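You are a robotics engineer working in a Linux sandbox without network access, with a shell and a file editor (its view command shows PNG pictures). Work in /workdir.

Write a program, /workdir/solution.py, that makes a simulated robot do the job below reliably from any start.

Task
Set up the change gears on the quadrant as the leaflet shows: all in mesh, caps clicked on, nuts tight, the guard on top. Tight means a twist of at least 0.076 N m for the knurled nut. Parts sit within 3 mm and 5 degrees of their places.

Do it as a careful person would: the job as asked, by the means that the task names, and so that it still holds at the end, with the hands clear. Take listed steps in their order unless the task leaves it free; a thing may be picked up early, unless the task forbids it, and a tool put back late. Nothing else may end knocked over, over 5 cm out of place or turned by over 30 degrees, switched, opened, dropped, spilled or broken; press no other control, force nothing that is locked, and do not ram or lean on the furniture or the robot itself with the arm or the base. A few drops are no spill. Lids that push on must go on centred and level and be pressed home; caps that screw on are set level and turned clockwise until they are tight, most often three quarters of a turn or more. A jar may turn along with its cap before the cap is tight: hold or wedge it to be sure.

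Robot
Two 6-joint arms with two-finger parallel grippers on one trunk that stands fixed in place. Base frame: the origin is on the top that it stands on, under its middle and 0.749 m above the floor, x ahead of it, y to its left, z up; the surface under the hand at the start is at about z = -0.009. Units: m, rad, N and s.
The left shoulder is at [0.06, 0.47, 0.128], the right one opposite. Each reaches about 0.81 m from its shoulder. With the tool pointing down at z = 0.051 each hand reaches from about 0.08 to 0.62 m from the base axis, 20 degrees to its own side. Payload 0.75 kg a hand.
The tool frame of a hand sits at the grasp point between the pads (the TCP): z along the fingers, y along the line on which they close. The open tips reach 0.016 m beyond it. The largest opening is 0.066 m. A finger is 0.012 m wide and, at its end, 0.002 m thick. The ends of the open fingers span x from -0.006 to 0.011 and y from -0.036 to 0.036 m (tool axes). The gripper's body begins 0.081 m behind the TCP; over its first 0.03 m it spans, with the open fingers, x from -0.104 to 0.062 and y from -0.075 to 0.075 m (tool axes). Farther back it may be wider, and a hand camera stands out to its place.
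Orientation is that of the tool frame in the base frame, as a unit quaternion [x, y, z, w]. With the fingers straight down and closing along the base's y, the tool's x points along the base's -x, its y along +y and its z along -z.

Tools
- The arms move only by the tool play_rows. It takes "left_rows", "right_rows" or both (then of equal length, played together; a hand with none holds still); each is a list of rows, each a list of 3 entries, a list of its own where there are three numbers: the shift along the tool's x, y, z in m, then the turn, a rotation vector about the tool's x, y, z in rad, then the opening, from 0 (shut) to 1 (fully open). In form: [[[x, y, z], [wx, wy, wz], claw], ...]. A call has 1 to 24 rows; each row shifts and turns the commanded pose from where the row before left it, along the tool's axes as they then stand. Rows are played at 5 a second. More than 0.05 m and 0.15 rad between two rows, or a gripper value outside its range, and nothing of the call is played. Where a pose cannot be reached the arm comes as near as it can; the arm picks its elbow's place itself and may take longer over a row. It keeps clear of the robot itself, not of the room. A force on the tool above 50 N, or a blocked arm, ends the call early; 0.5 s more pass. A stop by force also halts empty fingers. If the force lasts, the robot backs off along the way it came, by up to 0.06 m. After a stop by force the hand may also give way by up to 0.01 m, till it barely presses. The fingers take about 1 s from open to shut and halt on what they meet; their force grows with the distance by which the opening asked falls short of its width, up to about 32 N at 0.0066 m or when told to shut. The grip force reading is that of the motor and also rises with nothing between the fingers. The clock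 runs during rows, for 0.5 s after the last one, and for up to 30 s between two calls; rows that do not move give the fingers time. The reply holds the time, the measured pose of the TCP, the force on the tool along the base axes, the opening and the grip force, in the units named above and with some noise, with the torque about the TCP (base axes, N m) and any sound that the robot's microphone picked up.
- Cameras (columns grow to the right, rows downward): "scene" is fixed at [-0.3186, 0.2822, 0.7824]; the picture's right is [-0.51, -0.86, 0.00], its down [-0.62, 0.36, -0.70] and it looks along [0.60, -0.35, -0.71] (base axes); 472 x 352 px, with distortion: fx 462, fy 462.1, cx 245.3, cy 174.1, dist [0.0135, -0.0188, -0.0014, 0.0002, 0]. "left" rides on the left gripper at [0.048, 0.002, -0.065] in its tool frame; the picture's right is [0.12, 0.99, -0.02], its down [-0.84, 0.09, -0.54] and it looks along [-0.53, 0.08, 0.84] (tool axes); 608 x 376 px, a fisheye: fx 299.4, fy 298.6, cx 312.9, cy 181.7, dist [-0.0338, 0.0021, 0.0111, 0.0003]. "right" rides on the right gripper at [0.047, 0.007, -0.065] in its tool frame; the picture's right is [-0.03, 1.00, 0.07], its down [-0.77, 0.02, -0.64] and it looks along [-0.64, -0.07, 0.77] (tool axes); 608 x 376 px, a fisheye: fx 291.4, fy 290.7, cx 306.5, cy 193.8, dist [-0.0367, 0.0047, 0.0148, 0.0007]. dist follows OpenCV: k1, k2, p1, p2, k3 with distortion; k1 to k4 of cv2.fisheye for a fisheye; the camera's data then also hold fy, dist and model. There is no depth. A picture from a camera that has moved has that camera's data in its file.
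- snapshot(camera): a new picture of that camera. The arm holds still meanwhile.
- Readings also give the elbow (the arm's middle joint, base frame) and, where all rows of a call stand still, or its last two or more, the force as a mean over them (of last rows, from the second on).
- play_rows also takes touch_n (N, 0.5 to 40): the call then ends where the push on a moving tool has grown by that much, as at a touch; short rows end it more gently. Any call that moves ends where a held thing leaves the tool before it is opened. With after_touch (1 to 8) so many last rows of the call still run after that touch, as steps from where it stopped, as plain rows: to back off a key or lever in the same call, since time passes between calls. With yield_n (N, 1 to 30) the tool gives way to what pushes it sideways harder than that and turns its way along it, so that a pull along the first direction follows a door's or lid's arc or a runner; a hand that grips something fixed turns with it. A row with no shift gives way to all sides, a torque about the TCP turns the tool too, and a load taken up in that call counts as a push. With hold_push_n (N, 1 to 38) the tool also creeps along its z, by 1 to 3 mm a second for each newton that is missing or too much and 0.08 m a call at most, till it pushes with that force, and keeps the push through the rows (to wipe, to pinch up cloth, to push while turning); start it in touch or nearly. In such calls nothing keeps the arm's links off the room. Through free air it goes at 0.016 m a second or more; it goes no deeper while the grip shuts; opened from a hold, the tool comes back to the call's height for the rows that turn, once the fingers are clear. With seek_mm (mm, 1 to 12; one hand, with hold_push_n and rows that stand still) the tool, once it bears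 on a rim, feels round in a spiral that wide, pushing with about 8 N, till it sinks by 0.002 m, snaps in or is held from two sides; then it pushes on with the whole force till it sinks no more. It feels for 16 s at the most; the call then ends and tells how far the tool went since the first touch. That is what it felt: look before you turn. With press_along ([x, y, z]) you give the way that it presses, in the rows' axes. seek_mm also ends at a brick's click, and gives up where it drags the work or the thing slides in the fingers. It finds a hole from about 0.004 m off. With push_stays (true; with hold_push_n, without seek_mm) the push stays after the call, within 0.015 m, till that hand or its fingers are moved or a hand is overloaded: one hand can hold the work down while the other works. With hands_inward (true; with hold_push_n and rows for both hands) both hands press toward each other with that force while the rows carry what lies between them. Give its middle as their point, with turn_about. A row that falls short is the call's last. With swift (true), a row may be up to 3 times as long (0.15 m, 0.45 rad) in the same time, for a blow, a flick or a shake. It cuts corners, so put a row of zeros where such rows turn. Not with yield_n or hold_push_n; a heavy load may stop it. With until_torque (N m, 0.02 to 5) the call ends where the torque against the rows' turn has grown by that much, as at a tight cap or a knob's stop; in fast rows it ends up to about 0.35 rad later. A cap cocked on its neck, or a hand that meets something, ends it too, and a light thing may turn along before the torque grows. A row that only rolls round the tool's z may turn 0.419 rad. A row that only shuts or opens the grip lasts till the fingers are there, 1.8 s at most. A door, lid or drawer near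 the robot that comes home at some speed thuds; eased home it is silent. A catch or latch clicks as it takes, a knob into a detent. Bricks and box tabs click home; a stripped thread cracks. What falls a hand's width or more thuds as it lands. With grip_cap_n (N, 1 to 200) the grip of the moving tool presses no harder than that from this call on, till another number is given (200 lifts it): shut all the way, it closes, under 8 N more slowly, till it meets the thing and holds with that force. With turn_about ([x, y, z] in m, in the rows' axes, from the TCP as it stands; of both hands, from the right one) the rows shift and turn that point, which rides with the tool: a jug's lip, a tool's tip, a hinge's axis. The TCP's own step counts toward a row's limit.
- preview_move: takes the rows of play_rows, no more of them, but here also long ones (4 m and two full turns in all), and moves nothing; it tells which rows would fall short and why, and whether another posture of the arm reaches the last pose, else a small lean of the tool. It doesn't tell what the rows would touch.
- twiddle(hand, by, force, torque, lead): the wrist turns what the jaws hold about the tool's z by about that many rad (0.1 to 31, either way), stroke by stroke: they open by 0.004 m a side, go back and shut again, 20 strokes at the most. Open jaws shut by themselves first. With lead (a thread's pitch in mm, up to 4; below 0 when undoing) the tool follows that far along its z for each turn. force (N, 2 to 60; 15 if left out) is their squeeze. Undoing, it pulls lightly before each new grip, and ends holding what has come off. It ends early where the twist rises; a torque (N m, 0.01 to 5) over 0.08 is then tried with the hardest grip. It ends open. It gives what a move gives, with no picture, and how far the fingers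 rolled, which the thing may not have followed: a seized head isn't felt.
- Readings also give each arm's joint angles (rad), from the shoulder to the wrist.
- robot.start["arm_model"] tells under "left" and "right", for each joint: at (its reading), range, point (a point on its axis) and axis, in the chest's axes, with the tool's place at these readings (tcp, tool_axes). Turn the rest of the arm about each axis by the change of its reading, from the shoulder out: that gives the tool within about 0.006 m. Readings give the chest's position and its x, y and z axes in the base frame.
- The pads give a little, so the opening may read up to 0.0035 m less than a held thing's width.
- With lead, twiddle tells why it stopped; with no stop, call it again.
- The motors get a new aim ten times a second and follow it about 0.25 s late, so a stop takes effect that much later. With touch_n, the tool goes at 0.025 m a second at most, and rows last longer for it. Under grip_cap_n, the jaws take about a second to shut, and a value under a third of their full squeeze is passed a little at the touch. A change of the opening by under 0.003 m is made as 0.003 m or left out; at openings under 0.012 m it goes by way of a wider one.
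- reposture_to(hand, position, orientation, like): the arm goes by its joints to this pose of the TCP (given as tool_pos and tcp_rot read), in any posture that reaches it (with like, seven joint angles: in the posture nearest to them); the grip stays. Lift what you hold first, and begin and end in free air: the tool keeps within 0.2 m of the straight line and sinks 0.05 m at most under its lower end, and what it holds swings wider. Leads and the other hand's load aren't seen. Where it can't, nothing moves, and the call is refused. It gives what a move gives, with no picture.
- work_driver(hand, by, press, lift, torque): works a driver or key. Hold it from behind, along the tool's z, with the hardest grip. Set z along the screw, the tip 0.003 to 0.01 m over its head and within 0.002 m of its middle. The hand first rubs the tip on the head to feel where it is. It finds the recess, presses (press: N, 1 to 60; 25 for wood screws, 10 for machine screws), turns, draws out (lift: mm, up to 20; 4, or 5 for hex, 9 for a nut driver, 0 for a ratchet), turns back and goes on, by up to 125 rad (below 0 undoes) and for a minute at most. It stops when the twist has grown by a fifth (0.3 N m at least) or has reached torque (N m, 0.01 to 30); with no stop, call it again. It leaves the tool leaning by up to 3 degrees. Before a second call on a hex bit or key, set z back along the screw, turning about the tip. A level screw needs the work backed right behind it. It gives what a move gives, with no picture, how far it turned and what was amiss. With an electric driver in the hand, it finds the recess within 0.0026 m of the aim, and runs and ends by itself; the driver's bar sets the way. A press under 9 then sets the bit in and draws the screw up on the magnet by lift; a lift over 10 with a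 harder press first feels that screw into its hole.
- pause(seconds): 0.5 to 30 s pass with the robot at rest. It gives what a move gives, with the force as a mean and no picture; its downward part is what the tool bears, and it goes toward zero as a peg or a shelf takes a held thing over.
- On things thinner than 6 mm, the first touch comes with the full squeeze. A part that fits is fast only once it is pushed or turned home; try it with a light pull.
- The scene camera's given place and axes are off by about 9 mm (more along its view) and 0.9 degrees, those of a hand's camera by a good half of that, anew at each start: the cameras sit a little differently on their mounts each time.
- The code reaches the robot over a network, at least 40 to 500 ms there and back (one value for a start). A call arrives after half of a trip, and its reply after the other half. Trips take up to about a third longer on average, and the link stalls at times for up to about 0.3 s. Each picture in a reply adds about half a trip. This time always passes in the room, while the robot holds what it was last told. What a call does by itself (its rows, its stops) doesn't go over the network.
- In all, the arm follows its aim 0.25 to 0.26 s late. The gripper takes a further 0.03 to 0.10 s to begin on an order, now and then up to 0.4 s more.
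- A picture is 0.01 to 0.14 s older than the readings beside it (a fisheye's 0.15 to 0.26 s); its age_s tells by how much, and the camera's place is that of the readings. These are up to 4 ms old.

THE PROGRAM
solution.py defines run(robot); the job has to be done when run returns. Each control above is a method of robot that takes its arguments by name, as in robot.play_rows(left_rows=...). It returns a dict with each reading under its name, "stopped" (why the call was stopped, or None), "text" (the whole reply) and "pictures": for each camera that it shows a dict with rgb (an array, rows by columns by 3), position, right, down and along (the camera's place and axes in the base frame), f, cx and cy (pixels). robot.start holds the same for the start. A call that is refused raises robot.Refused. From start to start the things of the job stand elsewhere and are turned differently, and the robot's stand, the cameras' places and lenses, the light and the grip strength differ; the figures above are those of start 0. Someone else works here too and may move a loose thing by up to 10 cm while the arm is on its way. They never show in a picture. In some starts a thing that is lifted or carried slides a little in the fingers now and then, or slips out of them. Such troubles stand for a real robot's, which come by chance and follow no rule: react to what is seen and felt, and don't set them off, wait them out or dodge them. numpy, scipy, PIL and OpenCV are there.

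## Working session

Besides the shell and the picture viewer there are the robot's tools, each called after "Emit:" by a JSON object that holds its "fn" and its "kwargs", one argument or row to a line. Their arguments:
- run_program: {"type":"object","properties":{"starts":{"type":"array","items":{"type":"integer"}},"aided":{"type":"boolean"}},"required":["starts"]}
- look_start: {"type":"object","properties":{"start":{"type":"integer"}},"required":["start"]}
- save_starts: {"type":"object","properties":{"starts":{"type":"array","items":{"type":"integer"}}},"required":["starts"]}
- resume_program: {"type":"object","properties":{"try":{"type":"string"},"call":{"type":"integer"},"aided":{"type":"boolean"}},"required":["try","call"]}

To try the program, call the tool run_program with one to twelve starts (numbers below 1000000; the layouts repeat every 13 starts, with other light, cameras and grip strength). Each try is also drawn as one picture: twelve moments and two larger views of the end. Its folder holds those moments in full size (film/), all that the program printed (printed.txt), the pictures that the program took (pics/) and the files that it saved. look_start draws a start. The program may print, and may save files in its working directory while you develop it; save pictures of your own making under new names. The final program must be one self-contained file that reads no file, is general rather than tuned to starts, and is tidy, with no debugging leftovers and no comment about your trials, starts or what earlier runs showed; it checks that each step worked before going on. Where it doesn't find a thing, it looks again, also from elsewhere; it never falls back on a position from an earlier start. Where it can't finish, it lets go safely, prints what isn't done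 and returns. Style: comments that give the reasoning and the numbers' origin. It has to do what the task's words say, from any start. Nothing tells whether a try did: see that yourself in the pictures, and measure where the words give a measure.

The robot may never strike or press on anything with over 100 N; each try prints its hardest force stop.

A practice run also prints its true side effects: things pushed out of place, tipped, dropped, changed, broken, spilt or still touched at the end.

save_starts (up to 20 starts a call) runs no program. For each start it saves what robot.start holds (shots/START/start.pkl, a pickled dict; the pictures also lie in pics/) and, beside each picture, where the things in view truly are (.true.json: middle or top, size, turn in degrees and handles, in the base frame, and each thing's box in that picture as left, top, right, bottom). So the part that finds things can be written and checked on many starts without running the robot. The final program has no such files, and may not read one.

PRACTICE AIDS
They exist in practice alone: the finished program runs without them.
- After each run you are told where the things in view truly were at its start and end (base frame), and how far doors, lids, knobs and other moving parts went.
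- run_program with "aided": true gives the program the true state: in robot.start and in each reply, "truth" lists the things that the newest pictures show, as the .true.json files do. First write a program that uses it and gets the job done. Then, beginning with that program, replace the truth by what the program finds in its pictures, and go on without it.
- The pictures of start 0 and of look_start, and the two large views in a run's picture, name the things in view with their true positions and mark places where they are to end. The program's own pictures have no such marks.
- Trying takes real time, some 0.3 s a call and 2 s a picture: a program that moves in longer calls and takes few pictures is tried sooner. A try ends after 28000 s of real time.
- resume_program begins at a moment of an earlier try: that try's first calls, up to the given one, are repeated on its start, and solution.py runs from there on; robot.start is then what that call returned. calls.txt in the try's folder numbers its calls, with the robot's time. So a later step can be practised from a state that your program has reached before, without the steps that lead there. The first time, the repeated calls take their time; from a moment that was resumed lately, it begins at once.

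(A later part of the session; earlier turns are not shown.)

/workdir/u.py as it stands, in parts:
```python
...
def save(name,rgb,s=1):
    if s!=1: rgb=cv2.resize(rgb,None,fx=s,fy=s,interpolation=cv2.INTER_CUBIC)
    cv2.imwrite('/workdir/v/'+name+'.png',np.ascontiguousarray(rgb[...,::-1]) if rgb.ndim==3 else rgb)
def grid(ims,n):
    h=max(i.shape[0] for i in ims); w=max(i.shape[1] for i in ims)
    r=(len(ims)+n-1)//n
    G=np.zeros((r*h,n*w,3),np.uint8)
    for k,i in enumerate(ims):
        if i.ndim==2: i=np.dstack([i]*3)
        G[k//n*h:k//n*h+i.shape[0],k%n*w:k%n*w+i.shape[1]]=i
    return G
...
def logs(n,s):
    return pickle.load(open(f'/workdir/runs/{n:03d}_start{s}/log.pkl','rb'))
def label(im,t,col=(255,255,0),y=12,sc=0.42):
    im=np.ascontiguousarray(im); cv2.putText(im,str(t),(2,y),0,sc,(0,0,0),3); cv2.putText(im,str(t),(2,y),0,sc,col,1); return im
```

View /workdir/v/a.png

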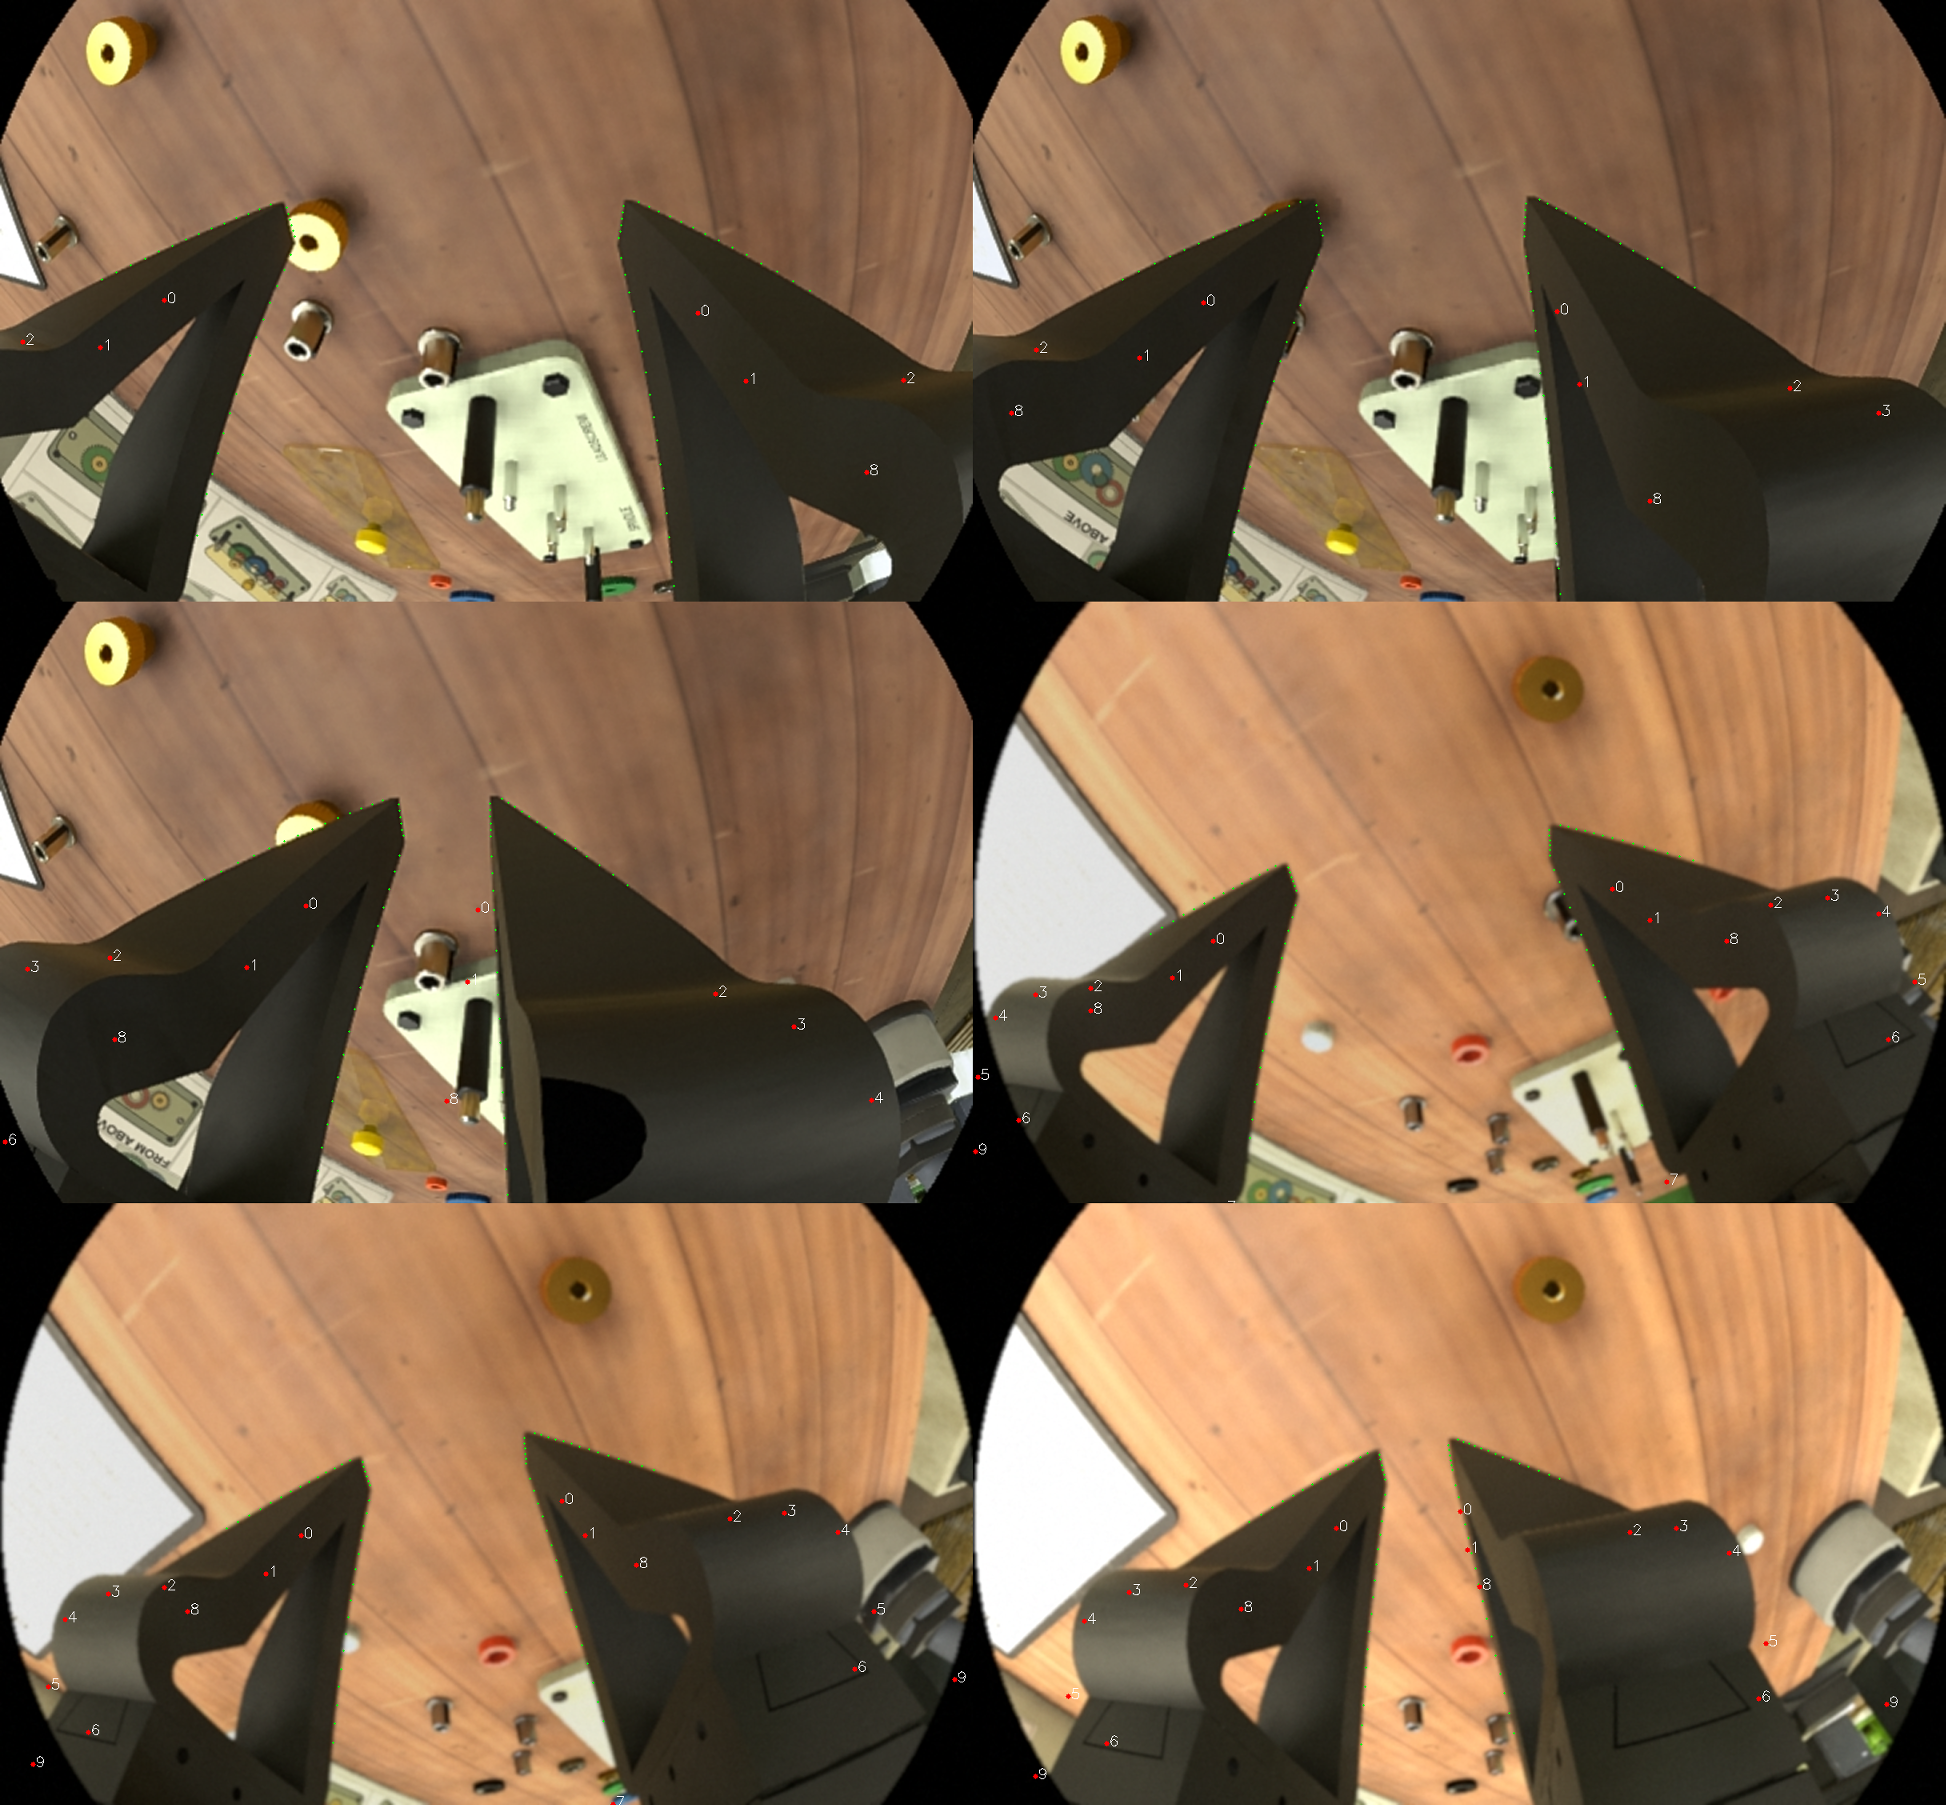

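```bash
cd /workdir && ls && ls dev src runs && cat u.py && cat src/10_geometry.py
```

```text
dev
pics
runs
shots
solution.py
src
start0
u.py
v
dev:
ba.py
ba4.pkl
base0.py
base1.py
cam.py
fing.py
geo1.py
kfit.py
kin.py
sfm.py

runs:
002_start10
003_start0
004_start0
006_start5
007_start0
007_start1
007_start5
007_start9

src:
10_geometry.py
import pickle, json, numpy as np, cv2
def st(i): return pickle.load(open(f'/workdir/shots/{i}/start.pkl','rb'))
def save(name,rgb,s=1):
    if s!=1: rgb=cv2.resize(rgb,None,fx=s,fy=s,interpolation=cv2.INTER_CUBIC)
    cv2.imwrite('/workdir/v/'+name+'.png',np.ascontiguousarray(rgb[...,::-1]) if rgb.ndim==3 else rgb)
def grid(ims,n):
    h=max(i.shape[0] for i in ims); w=max(i.shape[1] for i in ims)
    r=(len(ims)+n-1)//n
    G=np.zeros((r*h,n*w,3),np.uint8)
    for k,i in enumerate(ims):
        if i.ndim==2: i=np.dstack([i]*3)
        G[k//n*h:k//n*h+i.shape[0],k%n*w:k%n*w+i.shape[1]]=i
    return G
def truth(i):
    out={}
    for c in ('scene','left','right'):
        for t in json.load(open(f'/workdir/shots/{i}/pics/000_{c}.true.json'))['things']:
            out[(t['name'],tuple(t.get('centre',t.get('top'))))]=t
    return sorted(out.values(),key=lambda t:t['name'])
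import glob
def log(n):
    return pickle.load(open(glob.glob(f'/workdir/runs/{n:03d}_*/log.pkl')[0],'rb'))
def logs(n,s):
    return pickle.load(open(f'/workdir/runs/{n:03d}_start{s}/log.pkl','rb'))
def label(im,t,col=(255,255,0),y=12,sc=0.42):
    im=np.ascontiguousarray(im); cv2.putText(im,str(t),(2,y),0,sc,(0,0,0),3); cv2.putText(im,str(t),(2,y),0,sc,col,1); return im
import itertools

import cv2
import numpy as np
from scipy.spatial.transform import Rotation

MM = 0.001
DEG = np.pi / 180


class Trouble(Exception):
    """A step did not work; the message tells what was seen or felt."""


# ------------------------------------------------------------------------------------------------
# Poses (4 x 4 matrices) and the arms' nominal kinematics
# ------------------------------------------------------------------------------------------------

inv = np.linalg.inv
norm = np.linalg.norm


def shift(x=0.0, y=0.0, z=0.0):
    pose = np.eye(4)
    pose[:3, 3] = x, y, z
    return pose


def turn(x=0.0, y=0.0, z=0.0):
    """The pose that turns by this rotation vector."""
    pose = np.eye(4)
    pose[:3, :3] = cv2.Rodrigues(np.array([x, y, z], float))[0]
    return pose


def rotvec(pose):
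    return Rotation.from_matrix(pose[:3, :3]).as_rotvec()


def nudged(pose, step):
    """The pose shifted by step[:3] and turned about its own origin by step[3:] (outer axes)."""
    out = turn(*step[3:]) @ pose
    out[:3, 3] = pose[:3, 3] + step[:3]
    return out


def step_between(old, new):
    """The step for which nudged(old, step) is new."""
    return np.r_[new[:3, 3] - old[:3, 3], rotvec(new[:3, :3] @ old[:3, :3].T)]


def apply(pose, points):
    return np.asarray(points, float) @ pose[:3, :3].T + pose[:3, 3]


def motion_of(levers):
    """How points at these levers from a pose's origin move with each entry of a step (n, 3, 6)."""
    turning = np.cross(np.eye(3)[None], levers[:, None]).transpose(0, 2, 1)
    return np.concatenate([np.broadcast_to(np.eye(3), turning.shape), turning], 2)


def wrap(angle, period=2 * np.pi):
    return (angle + period / 2) % period - period / 2


def bearing(vector):
    return np.arctan2(vector[1], vector[0])


def yaw_of(pose):
    return bearing(pose[:, 0])


def tilt_of(pose):
    return np.arccos(np.clip(pose[2, 2], -1, 1))


# A hand with this turn points down, with its camera behind it (toward -x) and looking along +x.
DOWN = turn(y=np.pi)

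# Link lengths from the joints' points in robot.start["arm_model"]. The upper arm is cranked: the
# line from shoulder to elbow leads the shoulder's reading by CRANK.
UPPER_ARM, CRANK, FOREARM, WRIST_TO_TCP = 0.30585, 0.19595, 0.3, 0.19974
SIDE = {"left": -1, "right": 1}


def shoulder(side):
    return np.array([0.06, -0.47 * SIDE[side], 0.128])


def elbow_pose(side, q):
    return (shift(*shoulder(side)) @ turn(z=SIDE[side] * q[0]) @ turn(y=q[1] + CRANK)
            @ shift(z=UPPER_ARM) @ turn(y=q[2] - CRANK))


def forward(side, q):
    """The TCP's pose at these angles of waist, shoulder, elbow, forearm roll, wrist and roll."""
    sense = SIDE[side]
    return (elbow_pose(side, q) @ shift(z=FOREARM) @ turn(z=sense * q[3]) @ turn(y=q[4])
            @ turn(z=sense * q[5]) @ shift(z=WRIST_TO_TCP))


def inverse(side, pose):
    """The elbow-up joint angles for a pose of the TCP; out of reach, those of a stretched arm."""
    sense = SIDE[side]
    wrist = pose[:3, 3] - pose[:3, 2] * WRIST_TO_TCP - shoulder(side)
    cosine = (wrist @ wrist - UPPER_ARM ** 2 - FOREARM ** 2) / (2 * UPPER_ARM * FOREARM)
    bend = np.arccos(np.clip(cosine, -1, 1))
    lean = (np.arctan2(norm(wrist[:2]), wrist[2])
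            - np.arctan2(FOREARM * np.sin(bend), UPPER_ARM + FOREARM * np.cos(bend)))
    rest = (turn(z=bearing(wrist)) @ turn(y=lean + bend)).T @ pose
    return np.array([sense * bearing(wrist), lean - CRANK, bend + CRANK,
                     sense * bearing(rest[:, 2]), tilt_of(rest),
                     sense * np.arctan2(rest[2, 1], -rest[2, 0])])


def jacobian(function, x):
    """The steps of a pose-valued function for a unit change in each entry of x (6, n)."""
    here = function(x)
    return np.array([step_between(here, function(x + d)) for d in np.eye(len(x)) * 1e-5]).T / 1e-5


def read_joints(side, reply):
    """Joint angles from a reply. They are rounded to 1 mrad (0.5 mm at the hand), so they are
    sharpened with the places of TCP and elbow, which are read to 0.1 mm."""
    q = np.delete(np.array(reply[side + "_joint angles"], float), 2)
    read = shift(*reply[side + "_tool_pos"])
    read[:3, :3] = Rotation.from_quat(reply[side + "_tcp_rot"]).as_matrix()
    rows = np.vstack([jacobian(lambda x: forward(side, x), q),
                      jacobian(lambda x: elbow_pose(side, x), q)[:3], np.eye(6)])
    gaps = np.r_[step_between(forward(side, q), read),
                 reply[side + "_elbow"] - elbow_pose(side, q)[:3, 3], np.zeros(6)]
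    noise = np.repeat([1e-4, 7e-4, 1e-4, 4e-4, 4e-4], 3)
    return q + np.linalg.lstsq(rows / noise[:, None], gaps / noise, rcond=None)[0]
```

```bash
cd /workdir && cat dev/base1.py dev/cam.py dev/sfm.py dev/ba.py dev/fing.py
```

```text
LOG=[]
def clean(r,pics=False):
    d={k:v for k,v in r.items() if k!='pictures'}
    if pics: d['pictures']={c:dict(p) for c,p in r['pictures'].items()}
    return d
class Hand:
    def __init__(s,robot,name):
        s.robot=robot; s.name=name; s.r=robot.start
        s.p=s.pos(); s.R=s.rot(); s.g=1.0
    def q(s): return readq(s.name,s.r)
    def pos(s): return fk(s.name,s.q())[0]
    def rot(s): return fk(s.name,s.q())[1]
    def go(s,p=None,R=None,g=None,v=0.03,w=0.14,wait=0,tag='',quiet=False,**kw):
        p=s.p if p is None else np.array(p,float); R=s.R if R is None else R; g=s.g if g is None else g
        c=ik(s.name,p,R)
        if c is None or c[2]<0.3 or c[4]>2.17 or c[1]>1.2 or abs(c[5])>3: print('UNREACHABLE',tag,p,c); return None
        rv=Rot.from_matrix(s.R.T@R).as_rotvec()
        n=max(1,int(np.ceil(max(np.linalg.norm(p-s.p)/v,np.linalg.norm(rv)/w))))
        rows=[];Rc=s.R
        for i in range(n):
            rows.append([(Rc.T@(p-s.p)/n).tolist(),(rv/n).tolist(),float(g)]); Rc=Rc@Rot.from_rotvec(rv/n).as_matrix()
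        rows+=[[[0,0,0],[0,0,0],float(g)]]*wait
        s.p,s.R,s.g=p,R,g
        for i in range(0,len(rows),24):
            s.r=s.robot.play_rows(**{s.name+'_rows':rows[i:i+24]},**kw)
            extra=[l for l in s.r['text'].split('\n') if not l.startswith(('left_','right_','chest','time','left joints','right joints','stops so far'))]
            if extra: print(extra)
            if s.r['stopped'] or 'out of reach' in s.r['text']:
                s.p=s.pos(); s.R=s.rot(); break
        LOG.append(dict(kind='go',tag=tag,hand=s.name,cp=p,cR=R,c=c,q=s.q(),g=g,r=clean(s.r)))
        if not quiet: print(tag,s.name,'t%.1f'%s.r['time_s'],'cmd',np.round(p*1000,1),'err',np.round((s.pos()-p)*1000,1),'dq',np.round((s.q()-c)*1000,1),'F',s.r[s.name+'_wrist_force'],'T',s.r[s.name+'_torque'],'gap',s.r[s.name+'_finger_gap'],s.r[s.name+'_grasp_force'])
        return s.r
    def goq(s,c,**kw):
        p,R,_=fk(s.name,c); return s.go(p,R,**kw)
    def snap(s,cam=None,tag=''):
        r=s.robot.snapshot(camera=cam or s.name)
        LOG.append(dict(kind='snap',tag=tag,hand=s.name,cam=cam or s.name,cp=s.p,cR=s.R,q=s.q(),c=ik(s.name,s.p,s.R),last=clean(s.r),r=clean(r,True)))
        return r
def run(robot):
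    np.set_printoptions(suppress=True,linewidth=200)
    LOG.append(dict(kind='start',tag='',r=clean(robot.start,True)))
    try: main(robot)
    finally: pickle.dump(LOG,open('log.pkl','wb'))
def wrap(a): return (a+np.pi)%(2*np.pi)-np.pi
def cyl(n,p,R):
    d=p-SH(n); h=np.arctan2(d[1],d[0]); t=np.cross([0,0,-1.],R[:,2]); t=t*np.arcsin(np.linalg.norm(t))/(np.linalg.norm(t)+1e-12)
    Y=Rot.from_rotvec(-t).as_matrix()@R
    return np.r_[h,np.hypot(d[0],d[1]),p[2],wrap(np.arctan2(-Y[1,0],-Y[0,0])-h),(Rz(-h)@t)[:2]]
def uncyl(n,c):
    return np.r_[(SH(n)+Rz(c[0])[:,0]*c[1])[:2],c[2]],Rz(c[0])@Rot.from_rotvec([c[4],c[5],0]).as_matrix()@Rz(c[3])@Ry(np.pi)
def rows_to(H,p,R,g,v=0.03,w=0.13):
    a,b=cyl(H.name,H.p,H.R),cyl(H.name,p,R); d=abs(b-a)
    n=int(max(np.linalg.norm([d[0]*max(a[1],b[1]),d[1],d[2]])/v,(abs(b[0]+b[3]-a[0]-a[3])+d[4]+d[5]+d[0]*.5)/w))+1
    rows=[];pc,Rc=H.p,H.R
    for i in range(1,n+1):
        p2,R2=uncyl(H.name,a+(b-a)*i/n); rows.append([(Rc.T@(p2-pc)).tolist(),Rot.from_matrix(Rc.T@R2).as_rotvec().tolist(),float(g)]); pc,Rc=p2,R2
    return rows
def sweep(H,p,R,tag=''):
    p=np.array(p,float); c=ik(H.name,p,R)
    if c is None or c[2]<0.35 or c[4]>2.17 or c[1]>1.2 or abs(c[5])>3: print('UNREACHABLE',tag,p,c); return False
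    r=H.robot.preview_move(**{H.name+'_rows':rows_to(H,p,R,H.g,0.08,0.4)})
    LOG.append(dict(kind='preview',tag=tag,hand=H.name,p=p,R=R,r=clean(r)))
    if 'short' in r['text']: print('PREVIEW',tag,H.name,p.round(3),r['text']); return False
    rows=rows_to(H,p,R,H.g)+[[[0,0,0],[0,0,0],float(H.g)]]; H.p,H.R=p,R
    for i in range(0,len(rows),24):
        H.r=H.robot.play_rows(**{H.name+'_rows':rows[i:i+24]})
        extra=[l for l in H.r['text'].split('\n') if not l.startswith(('left_','right_','chest','time','left joints','right joints','stops so far'))]
        if extra: print(tag,extra); H.p=H.pos(); H.R=H.rot(); return False
    LOG.append(dict(kind='go',tag=tag,hand=H.name,cp=p,cR=R,c=c,q=H.q(),g=H.g,r=clean(H.r)))
    return True
import numpy as np, cv2
from scipy.spatial.transform import Rotation as Rot
class View:
    def __init__(s,pic):
        s.rgb=pic['rgb']; s.f=np.array([pic['f'],pic.get('fy',pic['f'])]); s.c=np.array([pic['cx'],pic['cy']])
        s.k=np.array(pic['dist'],float); s.fish=pic['model']=='fisheye'
        s.p=np.array(pic['position'],float)
        u,_,vt=np.linalg.svd(np.array([pic['right'],pic['down'],pic['along']]).T); s.R=u@vt
        s.p0,s.R0=s.p.copy(),s.R.copy()
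    def pix(s,X):
        r=np.hypot(X[...,0],X[...,1])+1e-12; k=s.k
        if s.fish:
            t=np.arctan2(r,X[...,2]); t2=t*t
            return X[...,:2]*(t*(1+t2*(k[0]+t2*(k[1]+t2*(k[2]+t2*k[3]))))/r)[...,None]*s.f+s.c
        x,y=X[...,0]/X[...,2],X[...,1]/X[...,2]; r2=x*x+y*y; g=1+r2*(k[0]+r2*(k[1]+r2*k[4]))
        return np.stack([x*g+2*k[2]*x*y+k[3]*(r2+2*x*x),y*g+k[2]*(r2+2*y*y)+2*k[3]*x*y],-1)*s.f+s.c
    def proj(s,P): return s.pix((np.asarray(P,float)-s.p)@s.R)
    def cray(s,uv):
        d=(np.asarray(uv,float)-s.c)/s.f; k=s.k
        rd=np.hypot(d[...,0],d[...,1])+1e-12; t=rd.copy()
        for _ in range(8):
            t2=t*t; t=t-(t*(1+t2*(k[0]+t2*(k[1]+t2*(k[2]+t2*k[3]))))-rd)/(1+t2*(3*k[0]+t2*(5*k[1]+t2*(7*k[2]+9*t2*k[3]))))
        return np.concatenate([d*(np.sin(t)/rd)[...,None],np.cos(t)[...,None]],-1)
    def hit(s,uv,z):
        d=s.cray(uv)@s.R.T; return s.p+d*((z-s.p[2])/d[...,2])[...,None]
    def top(s,c,z,w,h,res):
        v,u=np.mgrid[:h,:w]; P=np.stack([c[0]-(v-(h-1)/2)*res,c[1]-(u-(w-1)/2)*res,np.full(u.shape,z)],-1)
        m=s.proj(P).astype(np.float32); return cv2.remap(s.rgb,m[...,0],m[...,1],cv2.INTER_CUBIC)
import sys; sys.path.insert(0,'/workdir')
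from u import *
from dev.kin import *
from dev.cam import *
np.set_printoptions(suppress=True,linewidth=200,precision=2)
def feats(v,z=-0.009,res=0.0008,N=600):
    g=cv2.GaussianBlur(v.rgb.max(2),(0,0),1.5)
    ok=cv2.erode((g>85).astype(np.uint8),np.ones((3,3)))
    ok=cv2.morphologyEx(ok,cv2.MORPH_CLOSE,np.ones((7,7)))
    r=v.rgb.astype(float); wood=(r[...,0]>1.12*r[...,1])&(r[...,0]<2.6*r[...,2])
    ok=cv2.erode(ok*cv2.medianBlur(wood.astype(np.uint8),5),np.ones((11,11)),borderValue=0)
    c=v.hit(np.array([304,110.]),z)
    vv,u=np.mgrid[:N,:N]; P=np.stack([c[0]-(vv-N/2)*res,c[1]-(u-N/2)*res,np.full(u.shape,z)],-1)
    m=v.proj(P).astype(np.float32)
    im=cv2.remap(cv2.cvtColor(v.rgb,cv2.COLOR_RGB2GRAY),m[...,0],m[...,1],cv2.INTER_CUBIC).astype(np.float32)
    ok=cv2.remap(ok,m[...,0],m[...,1],cv2.INTER_NEAREST)*(np.linalg.norm(P-v.p,axis=-1)<1.8*(v.p[2]-z))
    im=np.log(im+10); w=ok.astype(np.float32)
    hp=(cv2.GaussianBlur(im,(0,0),1)-cv2.GaussianBlur(im*w,(0,0),6)/(cv2.GaussianBlur(w,(0,0),6)+1e-3))*w
    im8=np.clip(128+hp*800,0,255).astype(np.uint8)
    pts=cv2.goodFeaturesToTrack(hp,200,0.01,8,mask=cv2.erode(ok.astype(np.uint8),np.ones((15,15))),blockSize=7)
    return dict(hp=hp,im8=im8,ok=ok,pts=pts[:,0].astype(int) if pts is not None else np.zeros((0,2),int),c=c,res=res,N=N,z=z)
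def w2(F,uv): return np.stack([F['c'][0]-(uv[...,1]-F['N']/2)*F['res'],F['c'][1]-(uv[...,0]-F['N']/2)*F['res'],np.full(uv.shape[:-1],F['z'])],-1)
def p2(F,P): return np.stack([(F['c'][1]-P[...,1])/F['res']+F['N']/2,(F['c'][0]-P[...,0])/F['res']+F['N']/2],-1)
def find(A,a,B,S,h=12):
    if min(a)<h or max(a)>=A['N']-h-1: return
    b=np.round(p2(B,w2(A,a))).astype(int)
    if min(b)<h+S or max(b)>=B['N']-h-S-1 or not B['ok'][b[1],b[0]]: return
    T=A['hp'][a[1]-h:a[1]+h+1,a[0]-h:a[0]+h+1]
    C=cv2.matchTemplate(B['hp'][b[1]-h-S:b[1]+h+S+1,b[0]-h-S:b[0]+h+S+1]+1e-4*NO[:2*(h+S)+1,:2*(h+S)+1],T,cv2.TM_CCOEFF_NORMED)
    _,m,_,(x,y)=cv2.minMaxLoc(C)
    if m<0.7 or min(x,y)<1 or max(x,y)>2*S-1: return
    g=np.array([C[y,x+1]-C[y,x-1],C[y+1,x]-C[y-1,x]])/2
    xy=(C[y+1,x+1]+C[y-1,x-1]-C[y+1,x-1]-C[y-1,x+1])/4
    H=np.array([[C[y,x+1]+C[y,x-1]-2*m,xy],[xy,C[y+1,x]+C[y-1,x]-2*m]])
    if np.linalg.eigvalsh(H)[1]>-0.015: return
    C[max(0,y-4):y+5,max(0,x-4):x+5]=-1
    if S>6 and C.max()>m-0.08: return
    return b+np.array([x-S,y-S])-np.linalg.solve(H,g)
NO=np.random.default_rng(0).normal(size=(300,300)).astype(np.float32)
if __name__=='__main__':
    L=log(4)
    S=[e for e in L if e['kind']=='snap' and e['tag']=='r']
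    V=[View(e['r']['pictures'][e['cam']]) for e in S[:6]]
    F=[feats(v) for v in V]
    ims=[np.dstack([f['im8']]*3) for f in F]
    for i in range(5):
        n=0
        for a in F[i]['pts']:
            b=find(F[i],a,F[i+1],45)
            if b is not None:
                n+=1; cv2.line(ims[i],tuple(map(int,a)),tuple(map(int,p2(F[i],w2(F[i+1],b)))),(255,0,0),1)
        print(n,len(F[i]['pts']))
    save('a',grid(ims,3))
from sfm import *
import scipy.sparse as sp
def matches(V,S,z,maxpairs=None):
    F=[feats(v,z) for v in V]; M=[]
    C=np.array([f['c'] for f in F])
    for i in range(len(V)):
        d=np.linalg.norm(C-C[i],axis=1); js=[j for j in np.random.default_rng(i).permutation(len(V)) if j!=i and d[j]<0.25][:maxpairs or 999]
        for j in js:
            ab=[(a,b) for a in F[i]['pts'][:100] for b in [find(F[i],a,F[j],S)] if b is not None]
            if len(ab)>=4:
                a,b=np.array(ab,float).transpose(1,0,2)
                M.append((i,j,V[i].proj(w2(F[i],a)),V[j].proj(w2(F[j],b))))
    return M
def skew(v):
    z=np.zeros(len(v)); return np.array([[z,-v[:,2],v[:,1]],[v[:,2],z,-v[:,0]],[-v[:,1],v[:,0],z]]).transpose(2,0,1)
def hitJ(v,uv,z):
    X=v.hit(uv,z); d=X-v.p
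    P=np.zeros((len(X),2,3)); P[:,0,0]=P[:,1,1]=1; P[:,:,2]=-d[:,:2]/d[:,2:]
    return X[:,:2],np.concatenate([P,-P@skew(d)],2)
def ba(V,M,z,sig):
    n=len(V)
    for s in sig:
        H=np.zeros((6*n,6*n)); g=np.zeros(6*n); E=[]
        for i,j,a,b in M:
            Xa,Ja=hitJ(V[i],a,z); Xb,Jb=hitJ(V[j],b,z); r=Xa-Xb; e=np.linalg.norm(r,axis=1); E.append(e)
            w=1/(1+(e/s)**2)**2/s**2
            J=np.concatenate([Ja,-Jb],2)
            h=V[i].p[2]+V[j].p[2]-2*z
            J[:,:,2]-=r/h; J[:,:,8]-=r/h
            idx=np.r_[6*i:6*i+6,6*j:6*j+6]
            H[np.ix_(idx,idx)]+=np.einsum('n,nai,naj->ij',w,J,J); g[idx]+=np.einsum('n,nai,na->i',w,J,r)
        for i,v in enumerate(V):
            w=1/np.r_[[0.01]*3,[0.06]*3]**2; r=np.r_[v.p-v.p0,Rot.from_matrix(v.R@v.R0.T).as_rotvec()]
            H[6*i:6*i+6,6*i:6*i+6]+=np.diag(w); g[6*i:6*i+6]+=w*r
        d=-np.linalg.solve(H,g).reshape(n,6)
        for i,(v,x) in enumerate(zip(V,d)): v.p=v.p+x[:3]; v.R=Rot.from_rotvec(x[3:]).as_matrix()@v.R; v.sd=np.sqrt(np.diag(np.linalg.inv(H[6*i:6*i+6,6*i:6*i+6])))
    E=np.concatenate(E); print(len(M),len(E),np.percentile(E,[25,50,75,90])*1000,flush=True)
def solve(V,z):
    M=matches(V,40,z,10); ba(V,M,z,[.01,.01,.005,.005,.002,.002,.001,.001])
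    M=matches(V,20,z,10); ba(V,M,z,[.005,.002,.002,.001,.001,.0005,.0005])
    M=matches(V,4,z,25); ba(V,M,z,[.001,.0005,.0005,.0004,.0004])
    return M
if __name__=='__main__':
    L=log(4)
    S=[e for e in L if e['kind']=='snap' and e['tag']!='g']
    V=[View(e['r']['pictures'][e['cam']]) for e in S]
    M=solve(V,-0.009)
    pickle.dump(([(v.p,v.R,v.sd) for v in V],M),open('/workdir/dev/ba4.pkl','wb'))
import sys; sys.path.insert(0,'/workdir')
from u import *
exec(open('/workdir/src/10_geometry.py').read())
from dev.cam import View
from scipy.optimize import least_squares
np.set_printoptions(suppress=True,linewidth=200,precision=2)
D=[]
def add(key,n,pic,r):
    v=View(pic); C=np.eye(4); C[:3,:3]=v.R; C[:3,3]=v.p
    v.mount=inv(forward(n,read_joints(n,r)))@C; v.gap=r[n+'_finger_gap']; v.key=key; v.im=cv2.GaussianBlur(v.rgb.astype(np.float32).mean(2),(0,0),0.6); D.append(v)
for s in (0,1,5,9):
    for e in logs(7,s):
        if e['kind']=='snap' and e['tag']=='g': add((s,e['hand']),e['hand'],e['r']['pictures'][e['hand']],e['last'])
for i in range(40):
    s=st(i)
    for n in ('left','right'): add((i,n),n,s['pictures'][n],s)
keys=sorted({v.key for v in D})
def segs(m,g):
    a,a2,b,t,c,d,tc,off,zt,zb=m; out=[]
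    for s in (1,-1):
        P=lambda x,t,z: np.array([x,s*(g*500+t+off),z])*MM
        out+=[(P(a,0,zt),P(-a2,0,zb),6,1),(P(-a2,0,zb),P(-b,tc,-45),16,1),(P(c,d,-22),P(a,t,zt),14,1)]
        if 0: out+=[(P(a,0,zt),P(b2,0,-25),10,0)]
    return out
def pts(m,g):
    S=segs(m,g); P=np.concatenate([a+(b-a)*np.linspace(.15 if n<8 else .05,.85 if n<8 else .95,n)[:,None] for a,b,n,_ in S])
    T=np.concatenate([np.tile((b-a)/norm(b-a)*(1 if k<3 else -1),(n,1)) for k,(a,b,n,_) in enumerate(S)]); return P,T
def pr(v,x,P): return v.pix(apply(inv(nudged(v.mount,x)),P))
m=np.array([7,3,14,1.5,15,17,2,0,16,16.]); X={k:np.zeros(6) for k in keys}
def search(v,x,m,R):
    P,T=pts(m,v.gap); u=pr(v,x,P); t=pr(v,x,P+T*1e-4)-u; t/=norm(t,axis=1)[:,None]; n=np.c_[-t[:,1],t[:,0]]
    k=np.arange(-R-1,R+1.1,0.5); q=(u[:,None]+n[:,None]*k[None,:,None]).astype(np.float32)
    I=cv2.remap(v.im,q[...,0],q[...,1],cv2.INTER_LINEAR); G=(I[:,2:]-I[:,:-2]); Gn=G/(I[:,1:-1]+20)
    j=(Gn if R>4 else G)[:,1:-1].argmax(1)+1; i=np.arange(len(j)); a,b,c=G[i,j-1],G[i,j],G[i,j+1]
    d=k[1:-1][j]+0.5*np.clip((a-c)/(2*(a-2*b+c)-1e-6),-1,1)
    w=(b>6)*1.0
    if v.gap<0.01: w[:22]*=0; w[36:58]*=0
    return u+n*d[:,None],n,w
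for it,R in enumerate((40,30,30,20,12,8,5,3,3,2,2,2)):
    O=[search(v,X[v.key],m,R) for v in D]
    N=10+6*len(keys)
    for _ in range(4):
      H=np.zeros((N,N)); g=np.zeros(N); E=[]
      for v,(o,n,w) in zip(D,O):
        f=lambda z: ((pr(v,z[10:],pts(z[:10],v.gap)[0])-o)*n).sum(1)
        z=np.r_[m,X[v.key]]; r=f(z); J=np.array([(f(z+d)-r)/1e-6 for d in np.eye(16)*1e-6]).T
        ww=w/(1+(r/(R/6))**2)/(R/6)**2/4; i=keys.index(v.key); idx=np.r_[0:10,10+6*i:16+6*i]
        H[np.ix_(idx,idx)]+=J.T@(J*ww[:,None]); g[idx]+=J.T@(ww*r); E.append(r[w>0])
      pw=np.r_[[.05]*10,np.tile(1/np.r_[[.003]*3,[.005]*3]**2,len(keys))]; z=np.r_[m*0,np.ravel([X[k] for k in keys])]
      pw[3]=1e4
      H[8,8]+=1e2;H[9,9]+=1e2;H[8,9]-=1e2;H[9,8]-=1e2
      d=-np.linalg.solve(H+np.diag(pw),g+pw*z); m=m+d[:10]
      for i,k in enumerate(keys): X[k]=X[k]+d[10+6*i:16+6*i]
    print(R,m,np.percentile(abs(np.concatenate(E)),[50,90,97]))
A=np.array([X[k] for k in keys])*1000; print(A.mean(0),A.std(0),abs(A).max(0)); print(A[:4])
ims=[]
for v in D[:3]+D[16:19]:
    im=cv2.resize(v.rgb,None,fx=2,fy=2,interpolation=cv2.INTER_CUBIC)
    for u in pr(v,X[v.key],pts(m,v.gap)[0]): cv2.circle(im,tuple(int(a) for a in u*2+1),1,(0,255,0),-1)
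    for s in (1,-1):
        Q=np.array([[x,s*(v.gap*500+t),z] for x,t,z in ((14,1.5,-22),(17,2,-35),(17,23,-36),(24,24,-45),(26,26,-52),(22,27,-60),(10,32,-60),(-15,3,-60),(25,3,-50),(0,60,-65))])*MM
        for k,u in enumerate(pr(v,X[v.key],Q)): cv2.circle(im,tuple(int(a) for a in u*2+1),3,(255,0,0),-1); cv2.putText(im,str(k),tuple(int(a) for a in u*2+4),0,.6,(255,255,255))
    ims.append(im)
save('a',grid(ims,2),0.8)
```

View /workdir/start0/pics/000_scene.png

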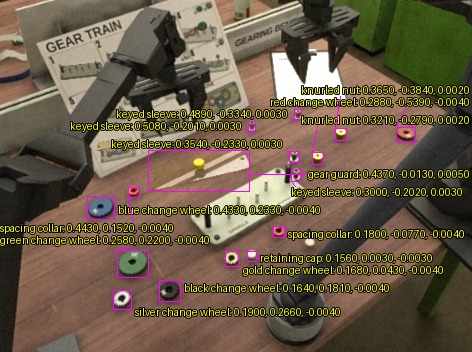

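```bash
cd /workdir && cat > /tmp/a.py <<'E'
from u import *
for s in (0,1,5,9):
    L=logs(7,s)
    S=[e for e in L if e['kind']=='snap']
    from collections import Counter
    print(s,Counter((e['tag'],e['hand']) for e in S))
L=logs(7,1)
S=[e for e in L if e['kind']=='snap' and e['tag']=='s' and e['hand']=='right']
save('a',grid([label(e['r']['pictures'][e['cam']]['rgb'].copy(),i) for i,e in enumerate(S[:15])],3))
S=[e for s in (0,1,5,9) for e in [e for e in logs(7,s) if e['kind']=='snap' and e['tag']=='plate'][:3]]
save('b',grid([label(e['r']['pictures'][e['cam']]['rgb'].copy(),i) for i,e in enumerate(S[:15])],3))
print(S[0]['r']['pictures'][S[0]['cam']].keys())
E
PYTHONPATH=. python /tmp/a.py
```

```text
Traceback (most recent call last):
  File "/tmp/a.py", line 1, in <module>
    from u import *
  File "/workdir/u.py", line 1, in <module>
    import pickle, json, numpy as np, cv2
ModuleNotFoundError: No module named 'cv2'
```

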